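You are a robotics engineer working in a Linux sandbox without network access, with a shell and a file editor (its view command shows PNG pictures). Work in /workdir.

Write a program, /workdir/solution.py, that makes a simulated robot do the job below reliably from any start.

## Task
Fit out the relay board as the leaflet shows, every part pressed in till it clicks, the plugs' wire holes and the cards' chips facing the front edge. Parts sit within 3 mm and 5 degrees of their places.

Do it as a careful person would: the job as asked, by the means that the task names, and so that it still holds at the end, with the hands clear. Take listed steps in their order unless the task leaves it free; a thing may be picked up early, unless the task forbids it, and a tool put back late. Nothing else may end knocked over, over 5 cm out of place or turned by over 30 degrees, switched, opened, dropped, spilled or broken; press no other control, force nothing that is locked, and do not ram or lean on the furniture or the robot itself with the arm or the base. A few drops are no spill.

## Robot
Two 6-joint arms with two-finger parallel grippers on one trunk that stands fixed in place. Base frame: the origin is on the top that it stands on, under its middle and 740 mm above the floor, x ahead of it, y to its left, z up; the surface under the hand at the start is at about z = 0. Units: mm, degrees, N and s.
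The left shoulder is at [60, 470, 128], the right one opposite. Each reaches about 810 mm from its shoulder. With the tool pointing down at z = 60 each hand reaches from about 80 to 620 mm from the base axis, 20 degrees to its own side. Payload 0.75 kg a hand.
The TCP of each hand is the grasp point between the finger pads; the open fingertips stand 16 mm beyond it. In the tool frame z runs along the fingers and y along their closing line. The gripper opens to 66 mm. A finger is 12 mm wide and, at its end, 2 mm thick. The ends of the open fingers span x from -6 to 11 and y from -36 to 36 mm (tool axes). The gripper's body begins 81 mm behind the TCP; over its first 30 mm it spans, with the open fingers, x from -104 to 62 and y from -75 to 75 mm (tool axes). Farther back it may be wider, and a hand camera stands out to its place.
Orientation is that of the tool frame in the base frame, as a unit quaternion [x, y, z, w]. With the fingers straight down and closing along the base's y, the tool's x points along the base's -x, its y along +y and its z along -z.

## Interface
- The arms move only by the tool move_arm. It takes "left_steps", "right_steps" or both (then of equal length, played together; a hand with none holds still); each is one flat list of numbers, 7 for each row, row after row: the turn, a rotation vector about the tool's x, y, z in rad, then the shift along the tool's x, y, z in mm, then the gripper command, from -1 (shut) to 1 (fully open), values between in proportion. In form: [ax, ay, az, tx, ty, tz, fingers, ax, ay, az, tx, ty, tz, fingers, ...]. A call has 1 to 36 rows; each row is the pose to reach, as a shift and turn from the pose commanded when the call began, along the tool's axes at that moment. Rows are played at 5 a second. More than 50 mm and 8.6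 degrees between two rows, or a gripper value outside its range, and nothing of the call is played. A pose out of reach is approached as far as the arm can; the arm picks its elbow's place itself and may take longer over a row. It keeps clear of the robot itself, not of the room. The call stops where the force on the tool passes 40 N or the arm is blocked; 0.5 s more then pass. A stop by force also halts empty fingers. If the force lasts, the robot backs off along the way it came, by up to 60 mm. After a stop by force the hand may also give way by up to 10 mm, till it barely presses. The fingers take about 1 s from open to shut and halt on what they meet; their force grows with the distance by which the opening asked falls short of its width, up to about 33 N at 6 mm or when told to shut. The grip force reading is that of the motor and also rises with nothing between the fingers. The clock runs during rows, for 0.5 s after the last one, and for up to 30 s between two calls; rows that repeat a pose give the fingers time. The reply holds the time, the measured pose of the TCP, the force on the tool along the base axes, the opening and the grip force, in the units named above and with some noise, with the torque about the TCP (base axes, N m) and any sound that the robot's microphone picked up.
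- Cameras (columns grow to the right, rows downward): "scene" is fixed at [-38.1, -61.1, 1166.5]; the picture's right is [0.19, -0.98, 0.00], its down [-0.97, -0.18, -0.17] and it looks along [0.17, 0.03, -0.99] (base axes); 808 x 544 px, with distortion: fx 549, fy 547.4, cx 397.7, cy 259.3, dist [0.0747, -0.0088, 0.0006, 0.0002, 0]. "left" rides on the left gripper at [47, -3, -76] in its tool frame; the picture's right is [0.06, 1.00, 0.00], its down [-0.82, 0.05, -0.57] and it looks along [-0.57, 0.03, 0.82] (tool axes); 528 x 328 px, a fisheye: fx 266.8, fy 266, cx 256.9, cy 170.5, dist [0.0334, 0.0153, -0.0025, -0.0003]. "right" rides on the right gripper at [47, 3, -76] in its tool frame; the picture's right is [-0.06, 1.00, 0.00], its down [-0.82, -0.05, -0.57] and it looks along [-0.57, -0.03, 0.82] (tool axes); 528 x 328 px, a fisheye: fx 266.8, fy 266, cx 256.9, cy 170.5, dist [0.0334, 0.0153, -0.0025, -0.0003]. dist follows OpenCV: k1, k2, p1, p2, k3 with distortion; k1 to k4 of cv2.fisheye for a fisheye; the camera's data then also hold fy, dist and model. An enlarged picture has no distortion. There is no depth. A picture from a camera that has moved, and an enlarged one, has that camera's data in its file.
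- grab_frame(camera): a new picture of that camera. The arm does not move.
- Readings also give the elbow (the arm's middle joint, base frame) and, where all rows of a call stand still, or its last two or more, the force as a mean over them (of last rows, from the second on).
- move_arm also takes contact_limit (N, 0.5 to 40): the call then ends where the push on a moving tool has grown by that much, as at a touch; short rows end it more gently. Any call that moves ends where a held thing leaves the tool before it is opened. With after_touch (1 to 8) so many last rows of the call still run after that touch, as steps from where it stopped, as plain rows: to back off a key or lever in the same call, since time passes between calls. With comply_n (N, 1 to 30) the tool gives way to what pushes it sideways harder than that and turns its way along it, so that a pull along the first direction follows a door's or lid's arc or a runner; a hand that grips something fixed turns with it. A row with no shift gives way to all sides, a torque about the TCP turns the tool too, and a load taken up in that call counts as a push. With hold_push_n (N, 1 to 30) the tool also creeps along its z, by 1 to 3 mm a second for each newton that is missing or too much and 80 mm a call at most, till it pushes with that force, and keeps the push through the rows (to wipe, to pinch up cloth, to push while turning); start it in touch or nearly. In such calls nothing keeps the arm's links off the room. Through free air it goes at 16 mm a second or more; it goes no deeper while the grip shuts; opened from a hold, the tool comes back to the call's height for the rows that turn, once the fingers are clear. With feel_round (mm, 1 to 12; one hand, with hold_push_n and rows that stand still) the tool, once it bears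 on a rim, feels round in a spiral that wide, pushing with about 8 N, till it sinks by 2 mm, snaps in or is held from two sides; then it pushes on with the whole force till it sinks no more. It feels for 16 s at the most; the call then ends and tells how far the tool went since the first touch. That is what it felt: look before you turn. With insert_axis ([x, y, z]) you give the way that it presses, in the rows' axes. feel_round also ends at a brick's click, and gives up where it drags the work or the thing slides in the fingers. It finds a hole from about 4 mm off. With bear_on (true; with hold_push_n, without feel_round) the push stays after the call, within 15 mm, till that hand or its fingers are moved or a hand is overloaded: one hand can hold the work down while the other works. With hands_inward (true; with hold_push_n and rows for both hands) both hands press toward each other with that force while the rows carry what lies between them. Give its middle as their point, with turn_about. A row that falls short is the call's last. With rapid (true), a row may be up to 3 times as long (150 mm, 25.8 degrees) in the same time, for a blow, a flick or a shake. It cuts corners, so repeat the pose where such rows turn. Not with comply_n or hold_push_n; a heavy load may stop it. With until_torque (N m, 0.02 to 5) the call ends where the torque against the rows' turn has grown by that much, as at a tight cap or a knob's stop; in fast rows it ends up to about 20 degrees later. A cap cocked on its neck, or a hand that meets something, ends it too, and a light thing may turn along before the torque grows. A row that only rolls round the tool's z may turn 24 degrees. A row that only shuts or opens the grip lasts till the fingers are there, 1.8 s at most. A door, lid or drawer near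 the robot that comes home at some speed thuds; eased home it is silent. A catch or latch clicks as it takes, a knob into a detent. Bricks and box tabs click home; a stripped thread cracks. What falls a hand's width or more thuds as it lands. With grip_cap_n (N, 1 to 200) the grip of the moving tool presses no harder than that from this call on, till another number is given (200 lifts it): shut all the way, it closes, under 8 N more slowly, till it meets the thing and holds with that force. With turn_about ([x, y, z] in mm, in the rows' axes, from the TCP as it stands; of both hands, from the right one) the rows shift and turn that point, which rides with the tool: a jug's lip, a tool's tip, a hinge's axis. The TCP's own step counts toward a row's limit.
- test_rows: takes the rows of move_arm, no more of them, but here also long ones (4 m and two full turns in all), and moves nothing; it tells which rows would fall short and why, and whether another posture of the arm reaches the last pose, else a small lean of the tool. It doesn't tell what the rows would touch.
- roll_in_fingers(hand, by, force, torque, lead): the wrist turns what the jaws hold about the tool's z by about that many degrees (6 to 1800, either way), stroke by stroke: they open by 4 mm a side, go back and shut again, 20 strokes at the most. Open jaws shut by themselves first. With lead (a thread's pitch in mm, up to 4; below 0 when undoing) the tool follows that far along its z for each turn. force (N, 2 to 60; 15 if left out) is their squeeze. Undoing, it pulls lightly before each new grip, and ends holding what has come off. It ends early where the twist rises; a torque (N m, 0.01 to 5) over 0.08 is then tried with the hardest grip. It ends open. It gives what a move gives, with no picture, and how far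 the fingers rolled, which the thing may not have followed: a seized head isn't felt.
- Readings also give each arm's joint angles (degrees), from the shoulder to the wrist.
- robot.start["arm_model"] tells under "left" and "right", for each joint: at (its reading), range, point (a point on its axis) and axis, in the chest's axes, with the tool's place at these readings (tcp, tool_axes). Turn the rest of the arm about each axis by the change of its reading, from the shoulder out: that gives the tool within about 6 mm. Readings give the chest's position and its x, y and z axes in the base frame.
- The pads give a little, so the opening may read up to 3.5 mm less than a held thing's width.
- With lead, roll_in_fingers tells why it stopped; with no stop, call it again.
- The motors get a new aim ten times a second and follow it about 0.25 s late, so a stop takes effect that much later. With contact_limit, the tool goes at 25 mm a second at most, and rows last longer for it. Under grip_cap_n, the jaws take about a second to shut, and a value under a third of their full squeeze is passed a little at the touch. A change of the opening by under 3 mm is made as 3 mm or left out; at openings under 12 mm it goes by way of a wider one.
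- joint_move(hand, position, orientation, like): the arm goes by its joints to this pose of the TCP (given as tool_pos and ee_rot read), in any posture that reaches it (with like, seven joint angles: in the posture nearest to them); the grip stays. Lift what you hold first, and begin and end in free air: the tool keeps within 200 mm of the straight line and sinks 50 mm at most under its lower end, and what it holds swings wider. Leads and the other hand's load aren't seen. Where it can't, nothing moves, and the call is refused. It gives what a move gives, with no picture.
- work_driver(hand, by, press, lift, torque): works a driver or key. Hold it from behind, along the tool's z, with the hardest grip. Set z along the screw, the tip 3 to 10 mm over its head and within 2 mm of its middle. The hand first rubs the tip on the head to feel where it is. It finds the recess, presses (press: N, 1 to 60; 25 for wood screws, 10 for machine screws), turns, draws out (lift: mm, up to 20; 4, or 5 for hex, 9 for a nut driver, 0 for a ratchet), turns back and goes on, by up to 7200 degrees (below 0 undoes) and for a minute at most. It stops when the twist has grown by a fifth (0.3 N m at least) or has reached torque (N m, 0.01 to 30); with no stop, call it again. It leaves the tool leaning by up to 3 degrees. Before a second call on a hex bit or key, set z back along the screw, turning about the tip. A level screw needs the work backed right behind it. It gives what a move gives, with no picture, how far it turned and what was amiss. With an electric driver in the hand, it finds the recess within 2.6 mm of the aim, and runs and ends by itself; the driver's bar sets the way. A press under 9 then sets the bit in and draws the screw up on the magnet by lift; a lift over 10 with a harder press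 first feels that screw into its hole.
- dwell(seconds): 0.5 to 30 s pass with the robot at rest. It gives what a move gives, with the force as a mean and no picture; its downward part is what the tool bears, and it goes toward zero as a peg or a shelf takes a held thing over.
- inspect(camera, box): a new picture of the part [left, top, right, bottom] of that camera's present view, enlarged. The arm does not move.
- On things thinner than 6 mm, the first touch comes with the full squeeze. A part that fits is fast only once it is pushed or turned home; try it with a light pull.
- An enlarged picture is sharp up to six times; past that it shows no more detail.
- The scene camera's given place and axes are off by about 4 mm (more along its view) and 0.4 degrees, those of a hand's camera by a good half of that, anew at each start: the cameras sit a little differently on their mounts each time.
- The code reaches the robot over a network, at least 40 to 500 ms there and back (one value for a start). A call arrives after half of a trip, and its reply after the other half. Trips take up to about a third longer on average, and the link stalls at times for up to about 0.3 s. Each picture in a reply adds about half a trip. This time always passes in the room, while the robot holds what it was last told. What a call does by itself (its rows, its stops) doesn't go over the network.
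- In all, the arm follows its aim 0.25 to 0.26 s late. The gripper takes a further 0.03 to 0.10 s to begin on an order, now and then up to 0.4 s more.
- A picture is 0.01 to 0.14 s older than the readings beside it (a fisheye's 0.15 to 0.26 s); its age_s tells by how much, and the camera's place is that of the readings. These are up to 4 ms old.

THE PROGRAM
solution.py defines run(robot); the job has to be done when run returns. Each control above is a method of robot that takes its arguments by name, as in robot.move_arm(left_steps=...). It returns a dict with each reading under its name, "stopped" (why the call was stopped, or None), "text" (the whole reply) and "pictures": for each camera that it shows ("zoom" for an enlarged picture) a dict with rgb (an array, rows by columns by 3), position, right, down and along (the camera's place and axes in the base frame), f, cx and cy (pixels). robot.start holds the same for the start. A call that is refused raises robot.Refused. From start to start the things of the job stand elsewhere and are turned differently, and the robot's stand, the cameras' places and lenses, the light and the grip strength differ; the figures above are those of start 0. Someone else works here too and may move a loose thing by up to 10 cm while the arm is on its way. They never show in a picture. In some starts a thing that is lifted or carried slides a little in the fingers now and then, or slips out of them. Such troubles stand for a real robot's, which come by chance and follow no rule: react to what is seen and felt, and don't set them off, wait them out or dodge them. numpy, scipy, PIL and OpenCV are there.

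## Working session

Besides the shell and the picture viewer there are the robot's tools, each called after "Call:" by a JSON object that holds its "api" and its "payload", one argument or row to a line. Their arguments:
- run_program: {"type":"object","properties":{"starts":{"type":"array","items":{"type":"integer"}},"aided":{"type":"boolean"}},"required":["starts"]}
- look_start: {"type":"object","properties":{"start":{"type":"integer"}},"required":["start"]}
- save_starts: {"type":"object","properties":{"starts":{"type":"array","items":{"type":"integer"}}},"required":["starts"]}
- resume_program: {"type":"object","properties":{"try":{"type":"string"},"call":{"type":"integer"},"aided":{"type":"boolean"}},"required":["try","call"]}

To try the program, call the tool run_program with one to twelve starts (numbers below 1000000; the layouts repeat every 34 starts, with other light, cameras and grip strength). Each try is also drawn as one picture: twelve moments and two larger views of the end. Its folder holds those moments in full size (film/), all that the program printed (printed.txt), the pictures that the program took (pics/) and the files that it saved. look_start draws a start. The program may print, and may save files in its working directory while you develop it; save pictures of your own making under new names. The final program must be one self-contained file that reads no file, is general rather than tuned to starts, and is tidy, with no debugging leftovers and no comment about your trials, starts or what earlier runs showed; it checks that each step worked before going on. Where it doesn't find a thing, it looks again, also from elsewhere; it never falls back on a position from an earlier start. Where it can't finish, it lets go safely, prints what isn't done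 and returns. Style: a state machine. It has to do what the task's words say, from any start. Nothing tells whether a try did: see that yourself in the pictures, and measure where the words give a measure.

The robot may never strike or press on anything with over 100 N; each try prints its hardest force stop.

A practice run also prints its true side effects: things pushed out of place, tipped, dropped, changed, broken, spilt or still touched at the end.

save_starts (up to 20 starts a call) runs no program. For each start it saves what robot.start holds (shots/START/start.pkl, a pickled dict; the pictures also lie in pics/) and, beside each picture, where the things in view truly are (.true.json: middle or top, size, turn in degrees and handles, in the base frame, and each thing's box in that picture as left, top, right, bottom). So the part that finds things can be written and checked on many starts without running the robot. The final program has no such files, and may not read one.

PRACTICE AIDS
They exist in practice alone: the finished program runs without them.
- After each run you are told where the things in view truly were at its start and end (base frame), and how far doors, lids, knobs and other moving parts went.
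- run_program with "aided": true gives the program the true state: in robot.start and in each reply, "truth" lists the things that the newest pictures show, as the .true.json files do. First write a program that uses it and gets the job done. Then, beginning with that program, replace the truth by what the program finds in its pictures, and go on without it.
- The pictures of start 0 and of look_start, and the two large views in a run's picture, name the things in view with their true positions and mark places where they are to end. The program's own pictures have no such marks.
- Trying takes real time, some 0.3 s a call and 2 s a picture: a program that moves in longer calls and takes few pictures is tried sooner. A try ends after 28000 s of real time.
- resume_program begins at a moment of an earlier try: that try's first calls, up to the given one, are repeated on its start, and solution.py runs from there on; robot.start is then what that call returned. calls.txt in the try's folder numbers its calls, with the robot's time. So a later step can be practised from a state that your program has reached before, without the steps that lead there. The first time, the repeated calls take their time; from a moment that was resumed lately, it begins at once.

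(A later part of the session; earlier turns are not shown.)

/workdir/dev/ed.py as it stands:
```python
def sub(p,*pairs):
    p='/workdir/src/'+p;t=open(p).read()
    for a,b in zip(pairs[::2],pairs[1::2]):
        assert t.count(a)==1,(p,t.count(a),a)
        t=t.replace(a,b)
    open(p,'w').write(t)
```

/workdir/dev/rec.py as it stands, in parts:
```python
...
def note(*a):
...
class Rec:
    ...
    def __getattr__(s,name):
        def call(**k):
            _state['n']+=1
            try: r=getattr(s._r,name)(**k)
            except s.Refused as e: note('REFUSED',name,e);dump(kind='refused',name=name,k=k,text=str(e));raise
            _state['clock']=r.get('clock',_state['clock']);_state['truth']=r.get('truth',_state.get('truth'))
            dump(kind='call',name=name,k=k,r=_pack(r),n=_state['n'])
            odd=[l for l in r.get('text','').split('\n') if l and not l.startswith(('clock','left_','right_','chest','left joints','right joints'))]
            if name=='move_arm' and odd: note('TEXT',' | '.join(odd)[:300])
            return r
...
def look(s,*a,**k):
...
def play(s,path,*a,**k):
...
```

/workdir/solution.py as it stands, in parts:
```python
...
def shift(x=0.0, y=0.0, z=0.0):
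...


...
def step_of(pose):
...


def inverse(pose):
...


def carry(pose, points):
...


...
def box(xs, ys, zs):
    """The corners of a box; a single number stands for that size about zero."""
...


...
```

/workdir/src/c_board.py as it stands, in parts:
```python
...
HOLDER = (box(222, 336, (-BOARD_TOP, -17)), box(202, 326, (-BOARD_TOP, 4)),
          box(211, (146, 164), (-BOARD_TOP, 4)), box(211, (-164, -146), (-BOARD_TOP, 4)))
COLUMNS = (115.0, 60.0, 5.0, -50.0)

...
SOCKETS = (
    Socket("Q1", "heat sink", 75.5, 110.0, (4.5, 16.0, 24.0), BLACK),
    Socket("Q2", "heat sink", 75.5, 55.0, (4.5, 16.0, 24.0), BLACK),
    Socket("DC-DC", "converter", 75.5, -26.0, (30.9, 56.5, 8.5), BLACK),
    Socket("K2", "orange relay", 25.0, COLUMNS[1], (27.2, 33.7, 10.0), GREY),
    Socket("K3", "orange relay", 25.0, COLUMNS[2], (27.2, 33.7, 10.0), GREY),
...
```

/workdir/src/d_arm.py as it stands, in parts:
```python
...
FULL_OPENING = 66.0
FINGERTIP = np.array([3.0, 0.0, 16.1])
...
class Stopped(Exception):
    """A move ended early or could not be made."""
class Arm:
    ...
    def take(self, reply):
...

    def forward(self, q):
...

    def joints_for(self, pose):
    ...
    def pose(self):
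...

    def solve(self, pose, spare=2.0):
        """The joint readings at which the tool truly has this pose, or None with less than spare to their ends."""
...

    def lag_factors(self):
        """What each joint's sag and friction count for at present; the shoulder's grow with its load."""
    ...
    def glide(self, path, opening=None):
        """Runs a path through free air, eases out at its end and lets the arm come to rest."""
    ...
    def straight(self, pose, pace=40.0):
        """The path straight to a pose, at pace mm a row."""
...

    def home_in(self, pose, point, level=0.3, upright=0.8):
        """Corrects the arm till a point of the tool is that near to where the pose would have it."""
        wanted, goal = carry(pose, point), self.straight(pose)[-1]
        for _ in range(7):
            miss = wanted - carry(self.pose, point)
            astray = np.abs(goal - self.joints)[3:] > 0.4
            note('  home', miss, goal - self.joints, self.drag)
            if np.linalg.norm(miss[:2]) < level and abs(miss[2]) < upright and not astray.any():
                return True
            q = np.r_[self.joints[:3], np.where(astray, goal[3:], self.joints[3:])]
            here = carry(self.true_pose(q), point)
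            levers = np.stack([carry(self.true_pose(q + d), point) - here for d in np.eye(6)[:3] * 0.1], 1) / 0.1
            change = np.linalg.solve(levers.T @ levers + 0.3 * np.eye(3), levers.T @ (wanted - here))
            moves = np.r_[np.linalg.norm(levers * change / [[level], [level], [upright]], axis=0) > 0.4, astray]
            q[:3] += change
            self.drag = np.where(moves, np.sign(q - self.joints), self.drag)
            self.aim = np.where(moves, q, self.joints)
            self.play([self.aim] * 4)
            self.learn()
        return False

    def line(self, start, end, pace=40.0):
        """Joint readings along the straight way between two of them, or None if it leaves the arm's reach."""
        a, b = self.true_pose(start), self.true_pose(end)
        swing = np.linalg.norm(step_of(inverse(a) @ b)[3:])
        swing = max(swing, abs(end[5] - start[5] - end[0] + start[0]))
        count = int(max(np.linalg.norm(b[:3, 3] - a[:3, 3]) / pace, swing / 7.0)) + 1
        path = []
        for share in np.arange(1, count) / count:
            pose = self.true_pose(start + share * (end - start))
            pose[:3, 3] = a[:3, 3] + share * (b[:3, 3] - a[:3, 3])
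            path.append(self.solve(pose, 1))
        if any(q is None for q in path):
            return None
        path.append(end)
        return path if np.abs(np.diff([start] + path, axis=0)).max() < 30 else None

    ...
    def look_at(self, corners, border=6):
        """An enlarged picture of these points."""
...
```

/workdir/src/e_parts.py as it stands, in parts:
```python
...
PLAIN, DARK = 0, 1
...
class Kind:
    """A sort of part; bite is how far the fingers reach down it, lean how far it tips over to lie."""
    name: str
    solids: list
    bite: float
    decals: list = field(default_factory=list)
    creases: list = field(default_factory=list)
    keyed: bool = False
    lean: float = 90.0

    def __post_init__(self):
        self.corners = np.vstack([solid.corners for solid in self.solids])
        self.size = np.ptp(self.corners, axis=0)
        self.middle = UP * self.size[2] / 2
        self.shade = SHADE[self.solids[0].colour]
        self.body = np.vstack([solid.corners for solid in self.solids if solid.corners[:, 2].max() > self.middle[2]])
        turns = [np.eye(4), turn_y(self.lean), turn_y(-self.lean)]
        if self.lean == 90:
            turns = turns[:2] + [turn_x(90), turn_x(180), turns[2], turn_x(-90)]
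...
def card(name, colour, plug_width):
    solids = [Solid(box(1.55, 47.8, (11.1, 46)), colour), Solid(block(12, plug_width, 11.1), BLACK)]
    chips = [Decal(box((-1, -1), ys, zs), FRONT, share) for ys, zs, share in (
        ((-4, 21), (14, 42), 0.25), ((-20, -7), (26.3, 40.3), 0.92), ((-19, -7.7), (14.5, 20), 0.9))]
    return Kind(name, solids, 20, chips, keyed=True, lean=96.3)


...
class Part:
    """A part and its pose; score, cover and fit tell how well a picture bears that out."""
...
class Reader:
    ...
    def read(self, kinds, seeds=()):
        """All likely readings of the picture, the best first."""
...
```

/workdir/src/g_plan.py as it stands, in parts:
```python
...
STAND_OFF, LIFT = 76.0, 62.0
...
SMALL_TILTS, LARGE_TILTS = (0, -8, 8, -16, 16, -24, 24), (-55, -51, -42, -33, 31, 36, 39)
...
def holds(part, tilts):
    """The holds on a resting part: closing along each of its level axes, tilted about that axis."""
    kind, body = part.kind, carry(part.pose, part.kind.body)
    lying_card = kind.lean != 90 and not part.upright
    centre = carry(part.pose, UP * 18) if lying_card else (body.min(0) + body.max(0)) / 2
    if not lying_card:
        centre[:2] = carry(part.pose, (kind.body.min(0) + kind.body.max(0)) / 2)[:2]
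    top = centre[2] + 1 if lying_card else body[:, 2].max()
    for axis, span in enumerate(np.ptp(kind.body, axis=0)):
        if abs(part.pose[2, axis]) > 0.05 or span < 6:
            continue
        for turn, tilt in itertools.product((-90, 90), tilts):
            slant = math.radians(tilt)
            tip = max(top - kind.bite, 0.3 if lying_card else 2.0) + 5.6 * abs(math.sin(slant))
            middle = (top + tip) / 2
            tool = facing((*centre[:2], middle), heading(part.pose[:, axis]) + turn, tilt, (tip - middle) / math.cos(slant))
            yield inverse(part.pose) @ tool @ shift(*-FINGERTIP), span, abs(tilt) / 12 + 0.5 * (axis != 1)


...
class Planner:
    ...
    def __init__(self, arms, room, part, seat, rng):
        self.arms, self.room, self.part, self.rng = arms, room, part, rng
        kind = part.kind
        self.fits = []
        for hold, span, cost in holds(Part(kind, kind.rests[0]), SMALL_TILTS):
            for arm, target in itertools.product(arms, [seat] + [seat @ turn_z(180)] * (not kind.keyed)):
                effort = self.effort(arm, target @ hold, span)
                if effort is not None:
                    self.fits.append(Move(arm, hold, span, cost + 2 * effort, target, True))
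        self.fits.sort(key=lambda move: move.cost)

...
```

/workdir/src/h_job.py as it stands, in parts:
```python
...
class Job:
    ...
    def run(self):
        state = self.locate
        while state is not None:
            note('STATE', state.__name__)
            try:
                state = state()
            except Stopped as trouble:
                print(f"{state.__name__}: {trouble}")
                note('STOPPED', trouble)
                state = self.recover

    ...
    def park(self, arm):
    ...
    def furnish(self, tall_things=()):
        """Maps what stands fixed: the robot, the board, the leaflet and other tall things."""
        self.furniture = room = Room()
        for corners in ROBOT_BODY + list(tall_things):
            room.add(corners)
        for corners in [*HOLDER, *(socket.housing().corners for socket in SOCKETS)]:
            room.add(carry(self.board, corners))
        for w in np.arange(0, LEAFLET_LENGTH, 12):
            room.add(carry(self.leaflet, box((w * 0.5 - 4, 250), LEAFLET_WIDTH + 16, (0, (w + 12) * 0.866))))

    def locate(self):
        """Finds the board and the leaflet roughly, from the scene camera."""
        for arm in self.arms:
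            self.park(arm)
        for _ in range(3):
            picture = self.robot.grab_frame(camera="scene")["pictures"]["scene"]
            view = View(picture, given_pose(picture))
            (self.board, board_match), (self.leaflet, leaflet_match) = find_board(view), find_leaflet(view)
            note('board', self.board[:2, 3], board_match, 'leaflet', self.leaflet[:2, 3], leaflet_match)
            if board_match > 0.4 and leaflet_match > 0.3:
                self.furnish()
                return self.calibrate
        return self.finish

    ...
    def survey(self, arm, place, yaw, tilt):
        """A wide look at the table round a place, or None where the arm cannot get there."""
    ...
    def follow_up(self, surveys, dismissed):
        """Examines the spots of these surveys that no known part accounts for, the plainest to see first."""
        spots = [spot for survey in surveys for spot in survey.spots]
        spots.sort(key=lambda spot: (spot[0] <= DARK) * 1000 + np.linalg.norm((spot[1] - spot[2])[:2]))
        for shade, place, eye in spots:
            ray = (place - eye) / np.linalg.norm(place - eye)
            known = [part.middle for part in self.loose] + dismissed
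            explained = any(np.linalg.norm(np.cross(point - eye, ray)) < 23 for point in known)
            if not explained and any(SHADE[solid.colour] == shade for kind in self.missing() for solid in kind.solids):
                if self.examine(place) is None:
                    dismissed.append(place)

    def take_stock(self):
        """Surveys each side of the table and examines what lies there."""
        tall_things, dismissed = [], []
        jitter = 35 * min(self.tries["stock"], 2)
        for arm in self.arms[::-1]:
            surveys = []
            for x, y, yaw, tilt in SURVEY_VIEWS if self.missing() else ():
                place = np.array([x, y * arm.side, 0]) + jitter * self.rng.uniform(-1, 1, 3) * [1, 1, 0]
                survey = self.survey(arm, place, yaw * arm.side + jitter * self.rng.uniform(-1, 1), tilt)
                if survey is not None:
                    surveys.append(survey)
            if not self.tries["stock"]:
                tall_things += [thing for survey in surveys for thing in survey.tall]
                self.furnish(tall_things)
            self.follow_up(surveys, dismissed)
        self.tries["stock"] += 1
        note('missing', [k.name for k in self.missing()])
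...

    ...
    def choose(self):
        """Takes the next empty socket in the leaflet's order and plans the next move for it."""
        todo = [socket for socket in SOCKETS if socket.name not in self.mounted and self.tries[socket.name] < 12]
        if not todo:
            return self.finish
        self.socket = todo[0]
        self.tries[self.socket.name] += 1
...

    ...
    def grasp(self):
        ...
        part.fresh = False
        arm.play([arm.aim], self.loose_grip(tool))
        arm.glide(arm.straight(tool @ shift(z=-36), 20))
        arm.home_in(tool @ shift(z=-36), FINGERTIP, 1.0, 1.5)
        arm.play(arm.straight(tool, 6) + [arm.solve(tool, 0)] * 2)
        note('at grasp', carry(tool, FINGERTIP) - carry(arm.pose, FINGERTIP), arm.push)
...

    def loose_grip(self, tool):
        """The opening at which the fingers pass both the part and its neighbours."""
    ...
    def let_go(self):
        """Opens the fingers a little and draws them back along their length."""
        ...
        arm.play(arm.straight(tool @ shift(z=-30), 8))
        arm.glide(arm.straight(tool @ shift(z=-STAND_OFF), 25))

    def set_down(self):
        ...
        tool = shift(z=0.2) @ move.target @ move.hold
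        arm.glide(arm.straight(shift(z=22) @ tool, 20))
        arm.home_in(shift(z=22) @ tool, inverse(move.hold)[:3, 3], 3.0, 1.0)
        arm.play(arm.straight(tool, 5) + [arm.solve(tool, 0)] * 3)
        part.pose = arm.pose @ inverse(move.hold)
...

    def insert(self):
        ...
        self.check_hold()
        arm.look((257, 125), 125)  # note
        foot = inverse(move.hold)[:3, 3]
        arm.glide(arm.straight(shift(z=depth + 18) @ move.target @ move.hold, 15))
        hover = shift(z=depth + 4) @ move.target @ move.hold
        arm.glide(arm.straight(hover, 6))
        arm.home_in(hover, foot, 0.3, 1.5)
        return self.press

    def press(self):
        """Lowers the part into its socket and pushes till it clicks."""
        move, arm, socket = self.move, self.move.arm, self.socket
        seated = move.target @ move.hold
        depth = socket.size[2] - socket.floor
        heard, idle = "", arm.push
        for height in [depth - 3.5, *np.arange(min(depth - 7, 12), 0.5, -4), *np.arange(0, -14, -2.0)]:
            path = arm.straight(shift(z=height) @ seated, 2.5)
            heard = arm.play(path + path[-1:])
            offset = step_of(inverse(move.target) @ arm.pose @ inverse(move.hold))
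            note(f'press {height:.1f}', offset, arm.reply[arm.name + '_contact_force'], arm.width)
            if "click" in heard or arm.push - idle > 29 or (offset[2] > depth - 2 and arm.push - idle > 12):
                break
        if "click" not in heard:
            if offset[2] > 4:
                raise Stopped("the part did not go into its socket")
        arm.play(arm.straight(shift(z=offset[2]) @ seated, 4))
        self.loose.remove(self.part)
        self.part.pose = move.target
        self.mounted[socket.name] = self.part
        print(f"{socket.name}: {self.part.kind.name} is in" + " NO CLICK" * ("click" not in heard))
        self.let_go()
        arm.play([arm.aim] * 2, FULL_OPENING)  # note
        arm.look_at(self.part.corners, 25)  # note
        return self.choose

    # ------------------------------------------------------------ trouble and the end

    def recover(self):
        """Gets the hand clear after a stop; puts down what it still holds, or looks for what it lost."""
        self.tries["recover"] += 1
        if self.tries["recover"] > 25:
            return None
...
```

View /workdir/tmp/a.png

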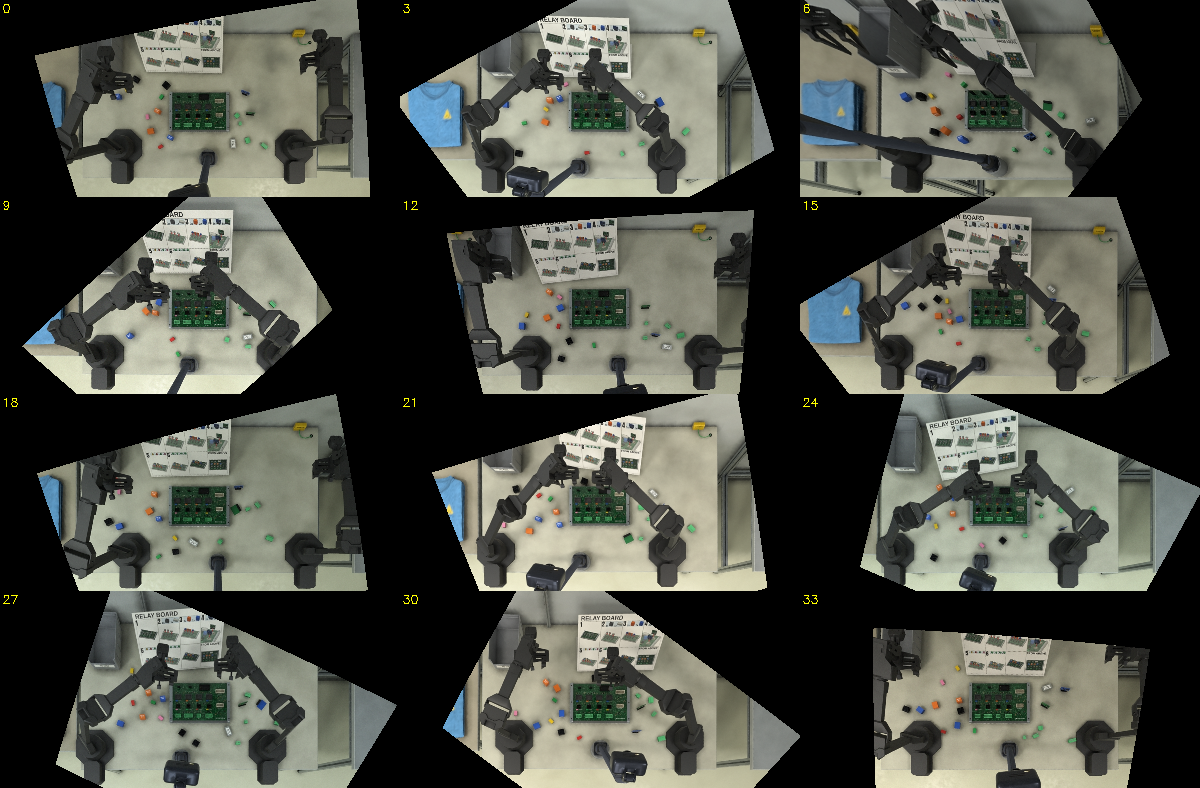

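```bash
cd /workdir/dev; python - <<'E'
from ed import sub
import re
t=open('../src/d_arm.py').read()
a=t.index('    def home_in(');b=t.index('    def line(')
t=t[:a]+'''    def bear_down(self, force, feel=None):
        """Pushes straight down with this force, feeling round for a hole first if told to; gives the reply's text."""
        options = {"hold_push_n": force, "insert_axis": [float(v) for v in -self.pose[2, :3]]}
        if feel is not None:
            options["feel_round"] = feel
        rows = [0.0] * 6 + [2 * self.opening / FULL_OPENING - 1]
        self.take(self.robot.move_arm(**{self.name + "_steps": rows * 10}, **options))
        self.command, self.aim, self.drag = self.read_pose, self.joints, np.zeros(6)
        return self.reply["text"]

    def anchor(self):
        """Gives the arm its command outright, so that later steps start from a known one."""
        command = self.forward(self.aim + (self.lags * self.lag_factors()).sum(1))
        self.take(self.robot.joint_move(hand=self.name, position=command[:3, 3].tolist(),
                                        orientation=Rotation.from_matrix(command[:3, :3]).as_quat().tolist(),
                                        like=list(self.reply[self.name + "_joint angles"])))
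        self.command = command

'''+t[b:]
open('../src/d_arm.py','w').write(t)
t=open('../src/h_job.py').read()
a=t.index('        arm.look((257, 125), 125)  # note');b=t.index('    # ------------------------------------------------------------ trouble')
t=t[:a]+'''        arm.look((257, 125), 125)  # note
        note('hover', self.offset())
        arm.glide(arm.straight(shift(z=depth + 16) @ move.target @ move.hold, 10))
        note('hover', self.offset())
        return self.press

    def offset(self):
        """Where the part in the fingers is, from its target."""
        return step_of(inverse(self.move.target) @ self.move.arm.pose @ inverse(self.move.hold))

    def press(self):
        """Lowers the part into its socket and pushes till it clicks."""
        move, arm, socket = self.move, self.move.arm, self.socket
        seated = move.target @ move.hold
        depth = socket.size[2] - socket.floor
        path = arm.straight(shift(z=depth - 3) @ seated, 4)
        heard = arm.play(path + path[-1:])
        note('press rim', self.offset(), arm.reply[arm.name + '_contact_force'], arm.width)
        for feel in (3, 3, 5, 3):
            if "snap" in heard:
                break
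            heard = arm.bear_down(28, feel if self.offset()[2] > 2.8 else None)
            note('press', feel, self.offset(), arm.reply[arm.name + '_contact_force'], arm.width)
        if "snap" not in heard and self.offset()[2] < 2.8:  # note
            for beyond in (20, 26, 32, 38):  # note
                heard = arm.play(arm.straight(shift(z=-beyond) @ seated, 4))  # note
                note('press more', self.offset(), arm.reply[arm.name + '_contact_force'], arm.width)
                if "snap" in heard or arm.push > 33:  # note
                    break  # note
            arm.play(arm.straight(shift(z=self.offset()[2]) @ seated, 6))  # note
        if "snap" not in heard and self.offset()[2] > 2.8:
            raise Stopped("the part did not go into its socket")
        self.loose.remove(self.part)
        self.part.pose = move.target
        self.mounted[socket.name] = self.part
        note('MOUNTED', socket.name, "snap" in heard)
        self.let_go()
        note('before anchor', arm.joints_for(arm.command) - arm.joints, arm.drag)
        arm.anchor()
        note('after anchor', arm.joints_for(arm.command) - arm.joints)
        arm.play([arm.aim] * 2, FULL_OPENING)  # note
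        arm.look_at(self.part.corners, 25)  # note
        return self.choose

'''+t[b:]
open('../src/h_job.py','w').write(t)
sub('h_job.py','''        arm.play([arm.aim], self.loose_grip(tool))
        arm.glide(arm.straight(tool @ shift(z=-36), 20))
        arm.home_in(tool @ shift(z=-36), FINGERTIP, 1.0, 1.5)
''','''        arm.glide(arm.straight(tool @ shift(z=-48), 7), self.loose_grip(tool))
''',"arm.straight(tool, 6) + [arm.solve(tool, 0)] * 2)","arm.straight(tool, 7) + [arm.solve(tool, 0)] * 2)",
'''        arm.glide(arm.straight(shift(z=22) @ tool, 20))
        arm.home_in(shift(z=22) @ tool, inverse(move.hold)[:3, 3], 3.0, 1.0)
''','''        arm.glide(arm.straight(shift(z=22) @ tool, 10))
''',
'''        arm.glide(arm.straight(tool @ shift(z=-STAND_OFF), 25))
''','''        arm.play(arm.straight(tool @ shift(z=-STAND_OFF), 16))
''',
'''        for arm in self.arms:
            self.park(arm)
        for _ in range(3):''','''        for arm in self.arms:
            arm.anchor()
            self.park(arm)
        for _ in range(3):''',
"for corners in [*HOLDER, *(","for corners in [*HOLDER, *BENCH_BOUNDS, *(",
"            if not explained and any(","            on_bench = (np.abs(carry(inverse(self.board), place)[:2]) < WORK_AREA).all()\n            if on_bench and not explained and any(",
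"                survey = self.survey(arm, place, yaw","                place[1] = np.clip(place[1], self.board[1, 3] - 560, self.board[1, 3] + 560)\n                survey = self.survey(arm, place, yaw",
'''print(f"{state.__name__}: {trouble}")
                ''','',
"todo = [socket for socket in SOCKETS if socket.name not in self.mounted and self.tries[socket.name] < 12]","todo = [socket for socket in SOCKETS if socket.name not in self.mounted and self.tries[socket.name] < 12]\n        todo = only(todo, self.tries)  # note")
sub('c_board.py',"COLUMNS = (","BENCH_BOUNDS = (box((425, 600), 1800, (0, 900)), box(1000, (770, 1000), (0, 900)), box(1000, (-1000, -770), (0, 900)))\nWORK_AREA = (360, 635)\nCOLUMNS = (")
sub('g_plan.py',"        if abs(part.pose[2, axis]) > 0.05 or span < 6:","        if abs(part.pose[2, axis]) > 0.05 or axis not in kind.grips:")
sub('e_parts.py',"    lean: float = 90.0\n","    lean: float = 90.0\n    grips: tuple = (0, 1, 2)\n","keyed=True, lean=96.3)","keyed=True, lean=96.3, grips=(1,))")
sub('g_plan.py',"        for hold, span, cost in holds(Part(kind, kind.rests[0]), SMALL_TILTS):\n","        for hold, span, cost in holds(Part(kind, kind.rests[0]), SMALL_TILTS):\n            cost += 8 * (kind.shade == DARK and abs(hold[0, 1]) > 0.5)\n")
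E
cat >> rec.py <<'E'
_start=int(os.getcwd().split('start')[-1]) if 'start' in os.getcwd() else 0
SUBSETS={}
def only(todo,tries): return [s for s in todo if s.name in SUBSETS[_start].split() and tries[s.name]<5] if _start in SUBSETS else todo
E
sed -i "s/if name=='move_arm' and odd/odd=[l for l in odd if not l.startswith('stops so far')]\n            if name in('move_arm','joint_move') and odd/; s/odd)\[:300\]/odd)[:500]/" rec.py
cat > exp.py <<'E'
SUBSETS={0:'Q1 Q2 DC-DC',3:'Q1 Q2 DC-DC',1:'K1 K2 K3 K4',4:'CONTROL NETWORK F1 F4',17:'CONTROL NETWORK K2 K3',5:'X1 X2 X3 X4',10:'X1 X2 X3 X4',23:'X1 X2 X3 X4'}
E
python build.py rec.py exp.py; python -m pyflakes ../solution.py 2>&1 | head
```

```text
python3.13: No module named pyflakes
```

Call:
{"api": "run_program", "payload": {
  "starts": [0,3,1,4,17,5,10,23],
  "aided": true
}}

```text
start 0: the program ran to its end; ended at 591 s after 297 calls; force stops 0; side effects: none; picture: runs/010_start0/film.png
truly, at the start (base frame, mm): blue relay middle [114.0, 207.0, 17.0], turned -119.0 degrees; orange relay middle [151.0, 316.0, 11.0], turned 10.0 degrees; orange relay middle [259.0, 277.0, 17.0], turned -115.0 degrees; blue relay middle [338.0, 493.0, 17.0], turned -83.0 degrees; pink fuse middle [231.0, 337.0, 7.0], turned 93.0 degrees; green fuse middle [341.0, 260.0, 7.0], turned -127.0 degrees; red fuse middle [66.0, 265.0, 7.0], turned -147.0 degrees; yellow fuse middle [378.0, 450.0, 7.0], turned -65.0 degrees; three-way terminal plug middle [238.0, -156.0, 9.0], turned -134.0 degrees; five-way terminal plug middle [70.0, -305.0, 13.0], turned -129.0 degrees; two-way terminal plug middle [193.0, -173.0, 13.0], turned -86.0 degrees; four-way terminal plug middle [101.0, -214.0, 9.0],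 turned -161.0 degrees; green control card middle [247.0, -227.0, 23.0], turned -95.0 degrees; blue network card middle [359.0, -199.0, 23.0], turned -112.0 degrees; silver converter middle [84.0, -134.0, 10.0], turned -176.0 degrees; heat sink middle [435.0, 399.0, 12.0], turned -33.0 degrees
truly, at the end (base frame, mm): blue relay middle [114.0, 207.0, 17.0], turned -119.0 degrees; orange relay middle [151.0, 316.0, 11.0], turned 10.0 degrees; orange relay middle [259.0, 277.0, 17.0], turned -115.0 degrees; blue relay middle [338.0, 493.0, 17.0], turned -83.0 degrees; pink fuse middle [231.0, 337.0, 7.0], turned 93.0 degrees; green fuse middle [341.0, 260.0, 7.0], turned -127.0 degrees; red fuse middle [66.0, 265.0, 7.0], turned -147.0 degrees; yellow fuse middle [378.0, 450.0, 7.0], turned -65.0 degrees; three-way terminal plug middle [238.0, -156.0, 9.0], turned -134.0 degrees; five-way terminal plug middle [70.0, -305.0, 13.0], turned -129.0 degrees; two-way terminal plug middle [193.0, -173.0, 13.0], turned -86.0 degrees; four-way terminal plug middle [101.0, -214.0, 9.0], turned -161.0 degrees; green control card middle [247.0, -227.0, 23.0], turned -95.0 degrees; blue network card middle [359.0, -199.0, 23.0], turned -112.0 degrees; silver converter middle [333.0, 25.0, 35.0], turned -90.0 degrees; heat sink middle [333.0, 102.0, 41.0], turned 90.0 degrees
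Not fitted: K2, K3, K1, K4, CONTROL, NETWORK, F1, F2, F3, F4, X1, X2, X3, X4
cpu 27 clock 590.8 calls 297

start 3: the program crashed; ended at 463 s after 258 calls; force stops 0; side effects: none; picture: runs/010_start3/film.png
truly, at the start (base frame, mm): blue relay middle [374.0, 111.0, 17.0], turned -69.0 degrees; orange relay middle [365.0, 165.0, 17.0], turned -91.0 degrees; orange relay middle [249.0, 192.0, 11.0], turned 159.0 degrees; blue relay middle [347.0, 410.0, 11.0], turned -94.0 degrees; pink fuse middle [457.0, 82.0, 7.0], turned -151.0 degrees; green fuse middle [245.0, 308.0, 7.0], turned 14.0 degrees; red fuse middle [84.0, -34.0, 7.0], turned 6.0 degrees; yellow fuse middle [320.0, 189.0, 7.0], turned -36.0 degrees; three-way terminal plug middle [211.0, -393.0, 13.0], turned -108.0 degrees; five-way terminal plug middle [202.0, -573.0, 9.0], turned -45.0 degrees; two-way terminal plug middle [80.0, -226.0, 8.0], turned -159.0 degrees; four-way terminal plug middle [131.0, -333.0, 13.0], turned -73.0 degrees; green control card middle [276.0, -350.0, 23.0], turned -94.0 degrees; blue network card middle [361.0, -427.0, 5.0], turned 30.0 degrees; silver converter middle [399.0, -328.0, 10.0], turned 50.0 degrees; heat sink middle [78.0, 335.0, 12.0], turned 80.0 degrees
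truly, at the end (base frame, mm): blue relay middle [374.0, 111.0, 17.0], turned -69.0 degrees; orange relay middle [365.0, 165.0, 17.0], turned -91.0 degrees; orange relay middle [249.0, 192.0, 11.0], turned 159.0 degrees; blue relay middle [347.0, 410.0, 11.0], turned -94.0 degrees; pink fuse middle [457.0, 82.0, 7.0], turned -151.0 degrees; green fuse middle [245.0, 308.0, 7.0], turned 14.0 degrees; red fuse middle [84.0, -34.0, 7.0], turned 6.0 degrees; yellow fuse middle [320.0, 189.0, 7.0], turned -36.0 degrees; three-way terminal plug middle [211.0, -393.0, 13.0], turned -108.0 degrees; five-way terminal plug middle [202.0, -573.0, 9.0], turned -45.0 degrees; two-way terminal plug middle [80.0, -226.0, 8.0], turned -159.0 degrees; four-way terminal plug middle [131.0, -333.0, 13.0], turned -73.0 degrees; green control card middle [276.0, -350.0, 23.0], turned -94.0 degrees; blue network card middle [361.0, -427.0, 5.0], turned 30.0 degrees; silver converter middle [399.0, -328.0, 10.0], turned 50.0 degrees; heat sink middle [78.0, 335.0, 12.0], turned 80.0 degrees
Traceback (most recent call last):
  File "solution.py", line 1705, in run
    job.run()
    ~~~~~~~^^
  File "solution.py", line 1293, in run
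    state = state()
  File "solution.py", line 1500, in search
    survey = self.survey(arm, place + [*offset, 0], 0, 5)
  File "solution.py", line 1415, in survey
    return Survey(arm.look(), hidden, self.board[0, 3] + 140)
  File "solution.py", line 1105, in __init__
    rgb = view.resample(grid) * shown[..., None]
          ~~~~~~~~~~~~~^^^^^^
  File "solution.py", line 175, in resample
    return cv2.remap(self.rgb, pixels, None, cv2.INTER_LINEAR, borderMode=cv2.BORDER_REPLICATE)
           ~~~~~~~~~^^^^^^^^^^^^^^^^^^^^^^^^^^^^^^^^^^^^^^^^^^^^^^^^^^^^^^^^^^^^^^^^^^^^^^^^^^^
cv2.error: OpenCV(4.12.0) /io/opencv/modules/imgproc/src/imgwarp.cpp:1703: error: (-215:Assertion failed) !_map1.empty() in function 'remap'

start 1: the program ran to its end; ended at 834 s after 474 calls; force stops 1, the hardest at 46 N; side effects: none; picture: runs/010_start1/film.png
truly, at the start (base frame, mm): blue relay middle [197.0, 205.0, 11.0], turned -93.0 degrees; orange relay middle [342.0, 290.0, 17.0], turned -105.0 degrees; orange relay middle [268.0, 278.0, 11.0], turned -111.0 degrees; blue relay middle [260.0, 483.0, 11.0], turned 99.0 degrees; pink fuse middle [14.0, 280.0, 7.0], turned -36.0 degrees; green fuse middle [500.0, 359.0, 7.0], turned 70.0 degrees; red fuse middle [137.0, 364.0, 7.0], turned 131.0 degrees; yellow fuse middle [412.0, 290.0, 7.0], turned 166.0 degrees; three-way terminal plug middle [132.0, -172.0, 9.0], turned -122.0 degrees; five-way terminal plug middle [139.0, -322.0, 9.0], turned -85.0 degrees; two-way terminal plug middle [202.0, -205.0, 13.0], turned -88.0 degrees; four-way terminal plug middle [229.0, -329.0, 13.0], turned -136.0 degrees; green control card middle [329.0, -272.0, 23.0], turned -106.0 degrees; blue network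 card middle [302.0, -356.0, 5.0], turned 132.0 degrees; silver converter middle [394.0, -282.0, 10.0], turned -10.0 degrees; heat sink middle [308.0, 368.0, 12.0], turned 109.0 degrees
truly, at the end (base frame, mm): blue relay middle [332.0, 116.0, 43.0], turned 89.0 degrees; orange relay middle [332.0, 6.0, 43.0], turned 90.0 degrees; orange relay middle [332.0, 61.0, 43.0], turned 90.0 degrees; blue relay middle [332.0, -49.0, 43.0], turned 89.0 degrees; pink fuse middle [14.0, 280.0, 7.0], turned -36.0 degrees; green fuse middle [500.0, 359.0, 7.0], turned 70.0 degrees; red fuse middle [137.0, 364.0, 7.0], turned 131.0 degrees; yellow fuse middle [412.0, 290.0, 7.0], turned 166.0 degrees; three-way terminal plug middle [132.0, -172.0, 9.0], turned -122.0 degrees; five-way terminal plug middle [139.0, -322.0, 9.0], turned -85.0 degrees; two-way terminal plug middle [202.0, -205.0, 13.0], turned -88.0 degrees; four-way terminal plug middle [229.0, -329.0, 13.0], turned -136.0 degrees; green control card middle [329.0, -272.0, 23.0], turned -106.0 degrees; blue network card middle [302.0, -356.0, 5.0], turned 132.0 degrees; silver converter middle [394.0, -282.0, 10.0], turned -10.0 degrees; heat sink middle [308.0, 368.0, 12.0], turned 109.0 degrees
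Not fitted: Q1, Q2, DC-DC, CONTROL, NETWORK, F1, F2, F3, F4, X1, X2, X3, X4
cpu 153 clock 834.1 calls 474

start 4: the program ran to its end; ended at 596 s after 320 calls; force stops 0; side effects: none; picture: runs/010_start4/film.png
truly, at the start (base frame, mm): blue relay middle [159.0, 122.0, 17.0], turned -90.0 degrees; orange relay middle [416.0, 305.0, 11.0], turned 137.0 degrees; orange relay middle [234.0, 357.0, 17.0], turned -76.0 degrees; blue relay middle [278.0, 417.0, 11.0], turned 34.0 degrees; pink fuse middle [85.0, 119.0, 7.0], turned -4.0 degrees; green fuse middle [484.0, 276.0, 7.0], turned 33.0 degrees; red fuse middle [33.0, 305.0, 7.0], turned -131.0 degrees; yellow fuse middle [278.0, 229.0, 7.0], turned 131.0 degrees; three-way terminal plug middle [141.0, -148.0, 9.0], turned 154.0 degrees; five-way terminal plug middle [184.0, -387.0, 9.0], turned -169.0 degrees; two-way terminal plug middle [232.0, -243.0, 8.0], turned 138.0 degrees; four-way terminal plug middle [120.0, -297.0, 13.0], turned -114.0 degrees; green control card middle [310.0, -228.0, 5.0], turned -82.0 degrees; blue network card middle [409.0, -317.0, 23.0], turned -64.0 degrees; silver converter middle [402.0, -244.0, 10.0], turned 97.0 degrees; heat sink middle [438.0, 213.0, 12.0], turned -76.0 degrees
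truly, at the end (base frame, mm): blue relay middle [159.0, 122.0, 17.0], turned -90.0 degrees; orange relay middle [416.0, 305.0, 11.0], turned 137.0 degrees; orange relay middle [234.0, 357.0, 17.0], turned -76.0 degrees; blue relay middle [278.0, 417.0, 11.0], turned 34.0 degrees; pink fuse middle [282.0, 116.0, 39.0], turned 90.0 degrees; green fuse middle [484.0, 276.0, 7.0], turned 33.0 degrees; red fuse middle [33.0, 305.0, 7.0], turned -131.0 degrees; yellow fuse middle [282.0, -49.0, 39.0], turned 89.0 degrees; three-way terminal plug middle [141.0, -148.0, 9.0], turned 154.0 degrees; five-way terminal plug middle [184.0, -387.0, 9.0], turned -169.0 degrees; two-way terminal plug middle [232.0, -243.0, 8.0], turned 138.0 degrees; four-way terminal plug middle [120.0, -297.0, 13.0], turned -114.0 degrees; green control card middle [363.0, -108.0, 49.0], turned -90.0 degrees; blue network card middle [288.0, -108.0, 49.0], turned -90.0 degrees; silver converter middle [402.0, -244.0, 10.0], turned 97.0 degrees; heat sink middle [438.0, 213.0, 12.0], turned -76.0 degrees
Not fitted: Q1, Q2, DC-DC, K2, K3, K1, K4, F2, F3, X1, X2, X3, X4
cpu 27 clock 595.7 calls 320

start 17: the program ran to its end; ended at 564 s after 303 calls; force stops 0; side effects: rb control is still touched; picture: runs/010_start17/film.png
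truly, at the start (base frame, mm): blue relay middle [239.0, 344.0, 17.0], turned -101.0 degrees; orange relay middle [370.0, 359.0, 17.0], turned -64.0 degrees; orange relay middle [166.0, 328.0, 11.0], turned 118.0 degrees; blue relay middle [408.0, 439.0, 17.0], turned -88.0 degrees; pink fuse middle [315.0, 292.0, 7.0], turned 143.0 degrees; green fuse middle [102.0, 240.0, 7.0], turned 40.0 degrees; red fuse middle [173.0, 258.0, 7.0], turned -5.0 degrees; yellow fuse middle [169.0, 202.0, 7.0], turned -167.0 degrees; three-way terminal plug middle [147.0, -82.0, 13.0], turned -49.0 degrees; five-way terminal plug middle [204.0, -403.0, 9.0], turned -97.0 degrees; two-way terminal plug middle [92.0, 25.0, 13.0], turned -67.0 degrees; four-way terminal plug middle [253.0, -223.0, 13.0], turned -137.0 degrees; green control card middle [274.0, -137.0, 5.0], turned -112.0 degrees; blue network card middle [319.0, -241.0, 23.0], turned -68.0 degrees; silver converter middle [110.0, -225.0, 10.0], turned -135.0 degrees; heat sink middle [159.0, 119.0, 12.0], turned 120.0 degrees
truly, at the end (base frame, mm): blue relay middle [239.0, 344.0, 17.0], turned -101.0 degrees; orange relay middle [332.0, 161.0, 43.0], turned -90.0 degrees; orange relay middle [332.0, 106.0, 43.0], turned 90.0 degrees; blue relay middle [408.0, 439.0, 17.0], turned -88.0 degrees; pink fuse middle [315.0, 292.0, 7.0], turned 143.0 degrees; three-way terminal plug middle [147.0, -82.0, 13.0], turned -49.0 degrees; five-way terminal plug middle [204.0, -403.0, 9.0], turned -97.0 degrees; two-way terminal plug middle [92.0, 25.0, 13.0], turned -67.0 degrees; four-way terminal plug middle [253.0, -223.0, 13.0], turned -137.0 degrees; green control card middle [273.0, -136.0, 163.0], turned -112.0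 degrees; blue network card middle [319.0, -241.0, 23.0], turned -68.0 degrees; silver converter middle [110.0, -225.0, 10.0], turned -135.0 degrees; heat sink middle [310.0, 571.0, 12.0], turned 134.0 degrees; leaflet middle [549.0, 170.0, 133.0], turned -87.0 degrees
Not fitted: Q1, Q2, DC-DC, K1, K4, CONTROL, NETWORK, F1, F2, F3, F4, X1, X2, X3, X4
cpu 27 clock 562.3 calls 303

start 5: the program ran to its end; ended at 524 s after 282 calls; force stops 0; side effects: none; picture: runs/010_start5/film.png
truly, at the start (base frame, mm): blue relay middle [304.0, 130.0, 17.0], turned -74.0 degrees; orange relay middle [223.0, 177.0, 17.0], turned -114.0 degrees; orange relay middle [388.0, 262.0, 11.0], turned 106.0 degrees; blue relay middle [254.0, 298.0, 11.0], turned -44.0 degrees; pink fuse middle [431.0, 165.0, 7.0], turned -39.0 degrees; green fuse middle [68.0, 74.0, 7.0], turned 95.0 degrees; red fuse middle [34.0, 298.0, 7.0], turned -77.0 degrees; yellow fuse middle [452.0, -93.0, 7.0], turned 30.0 degrees; three-way terminal plug middle [128.0, -270.0, 13.0], turned -60.0 degrees; five-way terminal plug middle [285.0, -523.0, 13.0], turned -73.0 degrees; two-way terminal plug middle [159.0, -218.0, 13.0], turned -80.0 degrees; four-way terminal plug middle [250.0, -409.0, 9.0], turned 97.0 degrees; green control card middle [267.0, -328.0, 23.0], turned -80.0 degrees; blue network card middle [171.0, -330.0, 23.0], turned -111.0 degrees; silver converter middle [101.0, -141.0, 10.0], turned -103.0 degrees; heat sink middle [161.0, 258.0, 12.0], turned -179.0 degrees
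truly, at the end (base frame, mm): blue relay middle [304.0, 130.0, 17.0], turned -74.0 degrees; orange relay middle [223.0, 177.0, 17.0], turned -114.0 degrees; orange relay middle [388.0, 262.0, 11.0], turned 106.0 degrees; blue relay middle [254.0, 298.0, 11.0], turned -44.0 degrees; pink fuse middle [431.0, 165.0, 7.0], turned -39.0 degrees; green fuse middle [68.0, 74.0, 7.0], turned 95.0 degrees; red fuse middle [34.0, 298.0, 7.0], turned -77.0 degrees; yellow fuse middle [452.0, -93.0, 7.0], turned 30.0 degrees; three-way terminal plug middle [232.0, 16.0, 38.0], turned -91.0 degrees; five-way terminal plug middle [232.0, -39.0, 38.0], turned -89.0 degrees; two-way terminal plug middle [232.0, -94.0, 38.0], turned -90.0 degrees; four-way terminal plug middle [232.0, -148.0, 38.0], turned -90.0 degrees; green control card middle [267.0, -328.0, 23.0], turned -80.0 degrees; blue network card middle [171.0, -330.0, 23.0], turned -111.0 degrees; silver converter middle [101.0, -141.0, 10.0], turned -103.0 degrees; heat sink middle [161.0, 258.0, 12.0], turned -179.0 degrees
Not fitted: Q1, Q2, DC-DC, K2, K3, K1, K4, CONTROL, NETWORK, F1, F2, F3, F4
cpu 23 clock 523.4 calls 282

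start 10: the program ran to its end; ended at 703 s after 339 calls; force stops 0; side effects: none; picture: runs/010_start10/film.png
truly, at the start (base frame, mm): blue relay middle [154.0, 175.0, 17.0], turned -113.0 degrees; orange relay middle [360.0, 270.0, 17.0], turned -96.0 degrees; orange relay middle [311.0, 317.0, 17.0], turned -77.0 degrees; blue relay middle [221.0, 359.0, 17.0], turned -69.0 degrees; pink fuse middle [490.0, 238.0, 7.0], turned 59.0 degrees; green fuse middle [323.0, 377.0, 7.0], turned -108.0 degrees; red fuse middle [266.0, 433.0, 7.0], turned 124.0 degrees; yellow fuse middle [106.0, 60.0, 7.0], turned -146.0 degrees; three-way terminal plug middle [247.0, -320.0, 13.0], turned -66.0 degrees; five-way terminal plug middle [315.0, -455.0, 9.0], turned 103.0 degrees; two-way terminal plug middle [173.0, -188.0, 8.0], turned -20.0 degrees; four-way terminal plug middle [124.0, -301.0, 13.0], turned -74.0 degrees; green control card middle [303.0, -220.0, 23.0], turned -80.0 degrees; blue network card middle [341.0, -303.0, 23.0], turned -38.0 degrees; silver converter middle [90.0, -124.0, 10.0], turned -125.0 degrees; heat sink middle [232.0, 259.0, 12.0], turned -141.0 degrees
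truly, at the end (base frame, mm): blue relay middle [154.0, 175.0, 17.0], turned -113.0 degrees; orange relay middle [360.0, 270.0, 17.0], turned -96.0 degrees; orange relay middle [311.0, 317.0, 17.0], turned -77.0 degrees; blue relay middle [221.0, 359.0, 17.0], turned -69.0 degrees; pink fuse middle [490.0, 238.0, 7.0], turned 59.0 degrees; green fuse middle [323.0, 377.0, 7.0], turned -108.0 degrees; red fuse middle [266.0, 433.0, 7.0], turned 124.0 degrees; yellow fuse middle [106.0, 60.0, 7.0], turned -146.0 degrees; three-way terminal plug middle [232.0, 117.0, 38.0], turned -90.0 degrees; five-way terminal plug middle [232.0, 61.0, 38.0], turned -90.0 degrees; two-way terminal plug middle [233.0, 6.0, 38.0], turned -90.0 degrees; four-way terminal plug middle [231.0, -48.0, 39.0], turned -90.0 degrees; green control card middle [303.0, -220.0, 23.0], turned -80.0 degrees; blue network card middle [341.0, -303.0, 23.0], turned -38.0 degrees; silver converter middle [90.0, -124.0, 10.0], turned -125.0 degrees; heat sink middle [232.0, 259.0, 12.0], turned -141.0 degrees
Not fitted: Q1, Q2, DC-DC, K2, K3, K1, K4, CONTROL, NETWORK, F1, F2, F3, F4
cpu 26 clock 702.8 calls 339

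start 23: the program ran to its end; ended at 610 s after 283 calls; force stops 1, the hardest at 40 N; side effects: none; picture: runs/010_start23/film.png
truly, at the start (base frame, mm): blue relay middle [230.0, 201.0, 17.0], turned -86.0 degrees; orange relay middle [314.0, 286.0, 17.0], turned -70.0 degrees; orange relay middle [278.0, 336.0, 17.0], turned -111.0 degrees; blue relay middle [221.0, 387.0, 11.0], turned 14.0 degrees; pink fuse middle [215.0, 281.0, 7.0], turned 14.0 degrees; green fuse middle [119.0, 12.0, 7.0], turned -156.0 degrees; red fuse middle [326.0, 204.0, 7.0], turned 99.0 degrees; yellow fuse middle [438.0, 191.0, 7.0], turned -114.0 degrees; three-way terminal plug middle [135.0, -205.0, 13.0], turned -111.0 degrees; five-way terminal plug middle [282.0, -378.0, 9.0], turned 105.0 degrees; two-way terminal plug middle [91.0, -115.0, 13.0], turned -72.0 degrees; four-way terminal plug middle [99.0, -318.0, 13.0], turned -133.0 degrees; green control card middle [270.0, -273.0, 23.0], turned -64.0 degrees; blue network card middle [373.0, -231.0, 23.0], turned -111.0 degrees; silver converter middle [399.0, -419.0, 10.0], turned 109.0 degrees; heat sink middle [463.0, 361.0, 12.0], turned -94.0 degrees
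truly, at the end (base frame, mm): blue relay middle [230.0, 201.0, 17.0], turned -86.0 degrees; orange relay middle [314.0, 286.0, 17.0], turned -70.0 degrees; orange relay middle [278.0, 336.0, 17.0], turned -111.0 degrees; blue relay middle [221.0, 387.0, 11.0], turned 14.0 degrees; pink fuse middle [215.0, 281.0, 7.0], turned 14.0 degrees; green fuse middle [119.0, 12.0, 7.0], turned -156.0 degrees; red fuse middle [326.0, 204.0, 7.0], turned 99.0 degrees; yellow fuse middle [438.0, 191.0, 7.0], turned -114.0 degrees; three-way terminal plug middle [232.0, 116.0, 38.0], turned -91.0 degrees; five-way terminal plug middle [232.0, 61.0, 38.0], turned -90.0 degrees; two-way terminal plug middle [231.0, 7.0, 38.0], turned -90.0 degrees; four-way terminal plug middle [232.0, -49.0, 38.0], turned -90.0 degrees; green control card middle [270.0, -273.0, 23.0], turned -64.0 degrees; blue network card middle [373.0, -231.0, 23.0], turned -111.0 degrees; silver converter middle [399.0, -419.0, 10.0], turned 109.0 degrees; heat sink middle [463.0, 361.0, 12.0], turned -94.0 degrees
Not fitted: Q1, Q2, DC-DC, K2, K3, K1, K4, CONTROL, NETWORK, F1, F2, F3, F4
cpu 24 clock 610.1 calls 283
```

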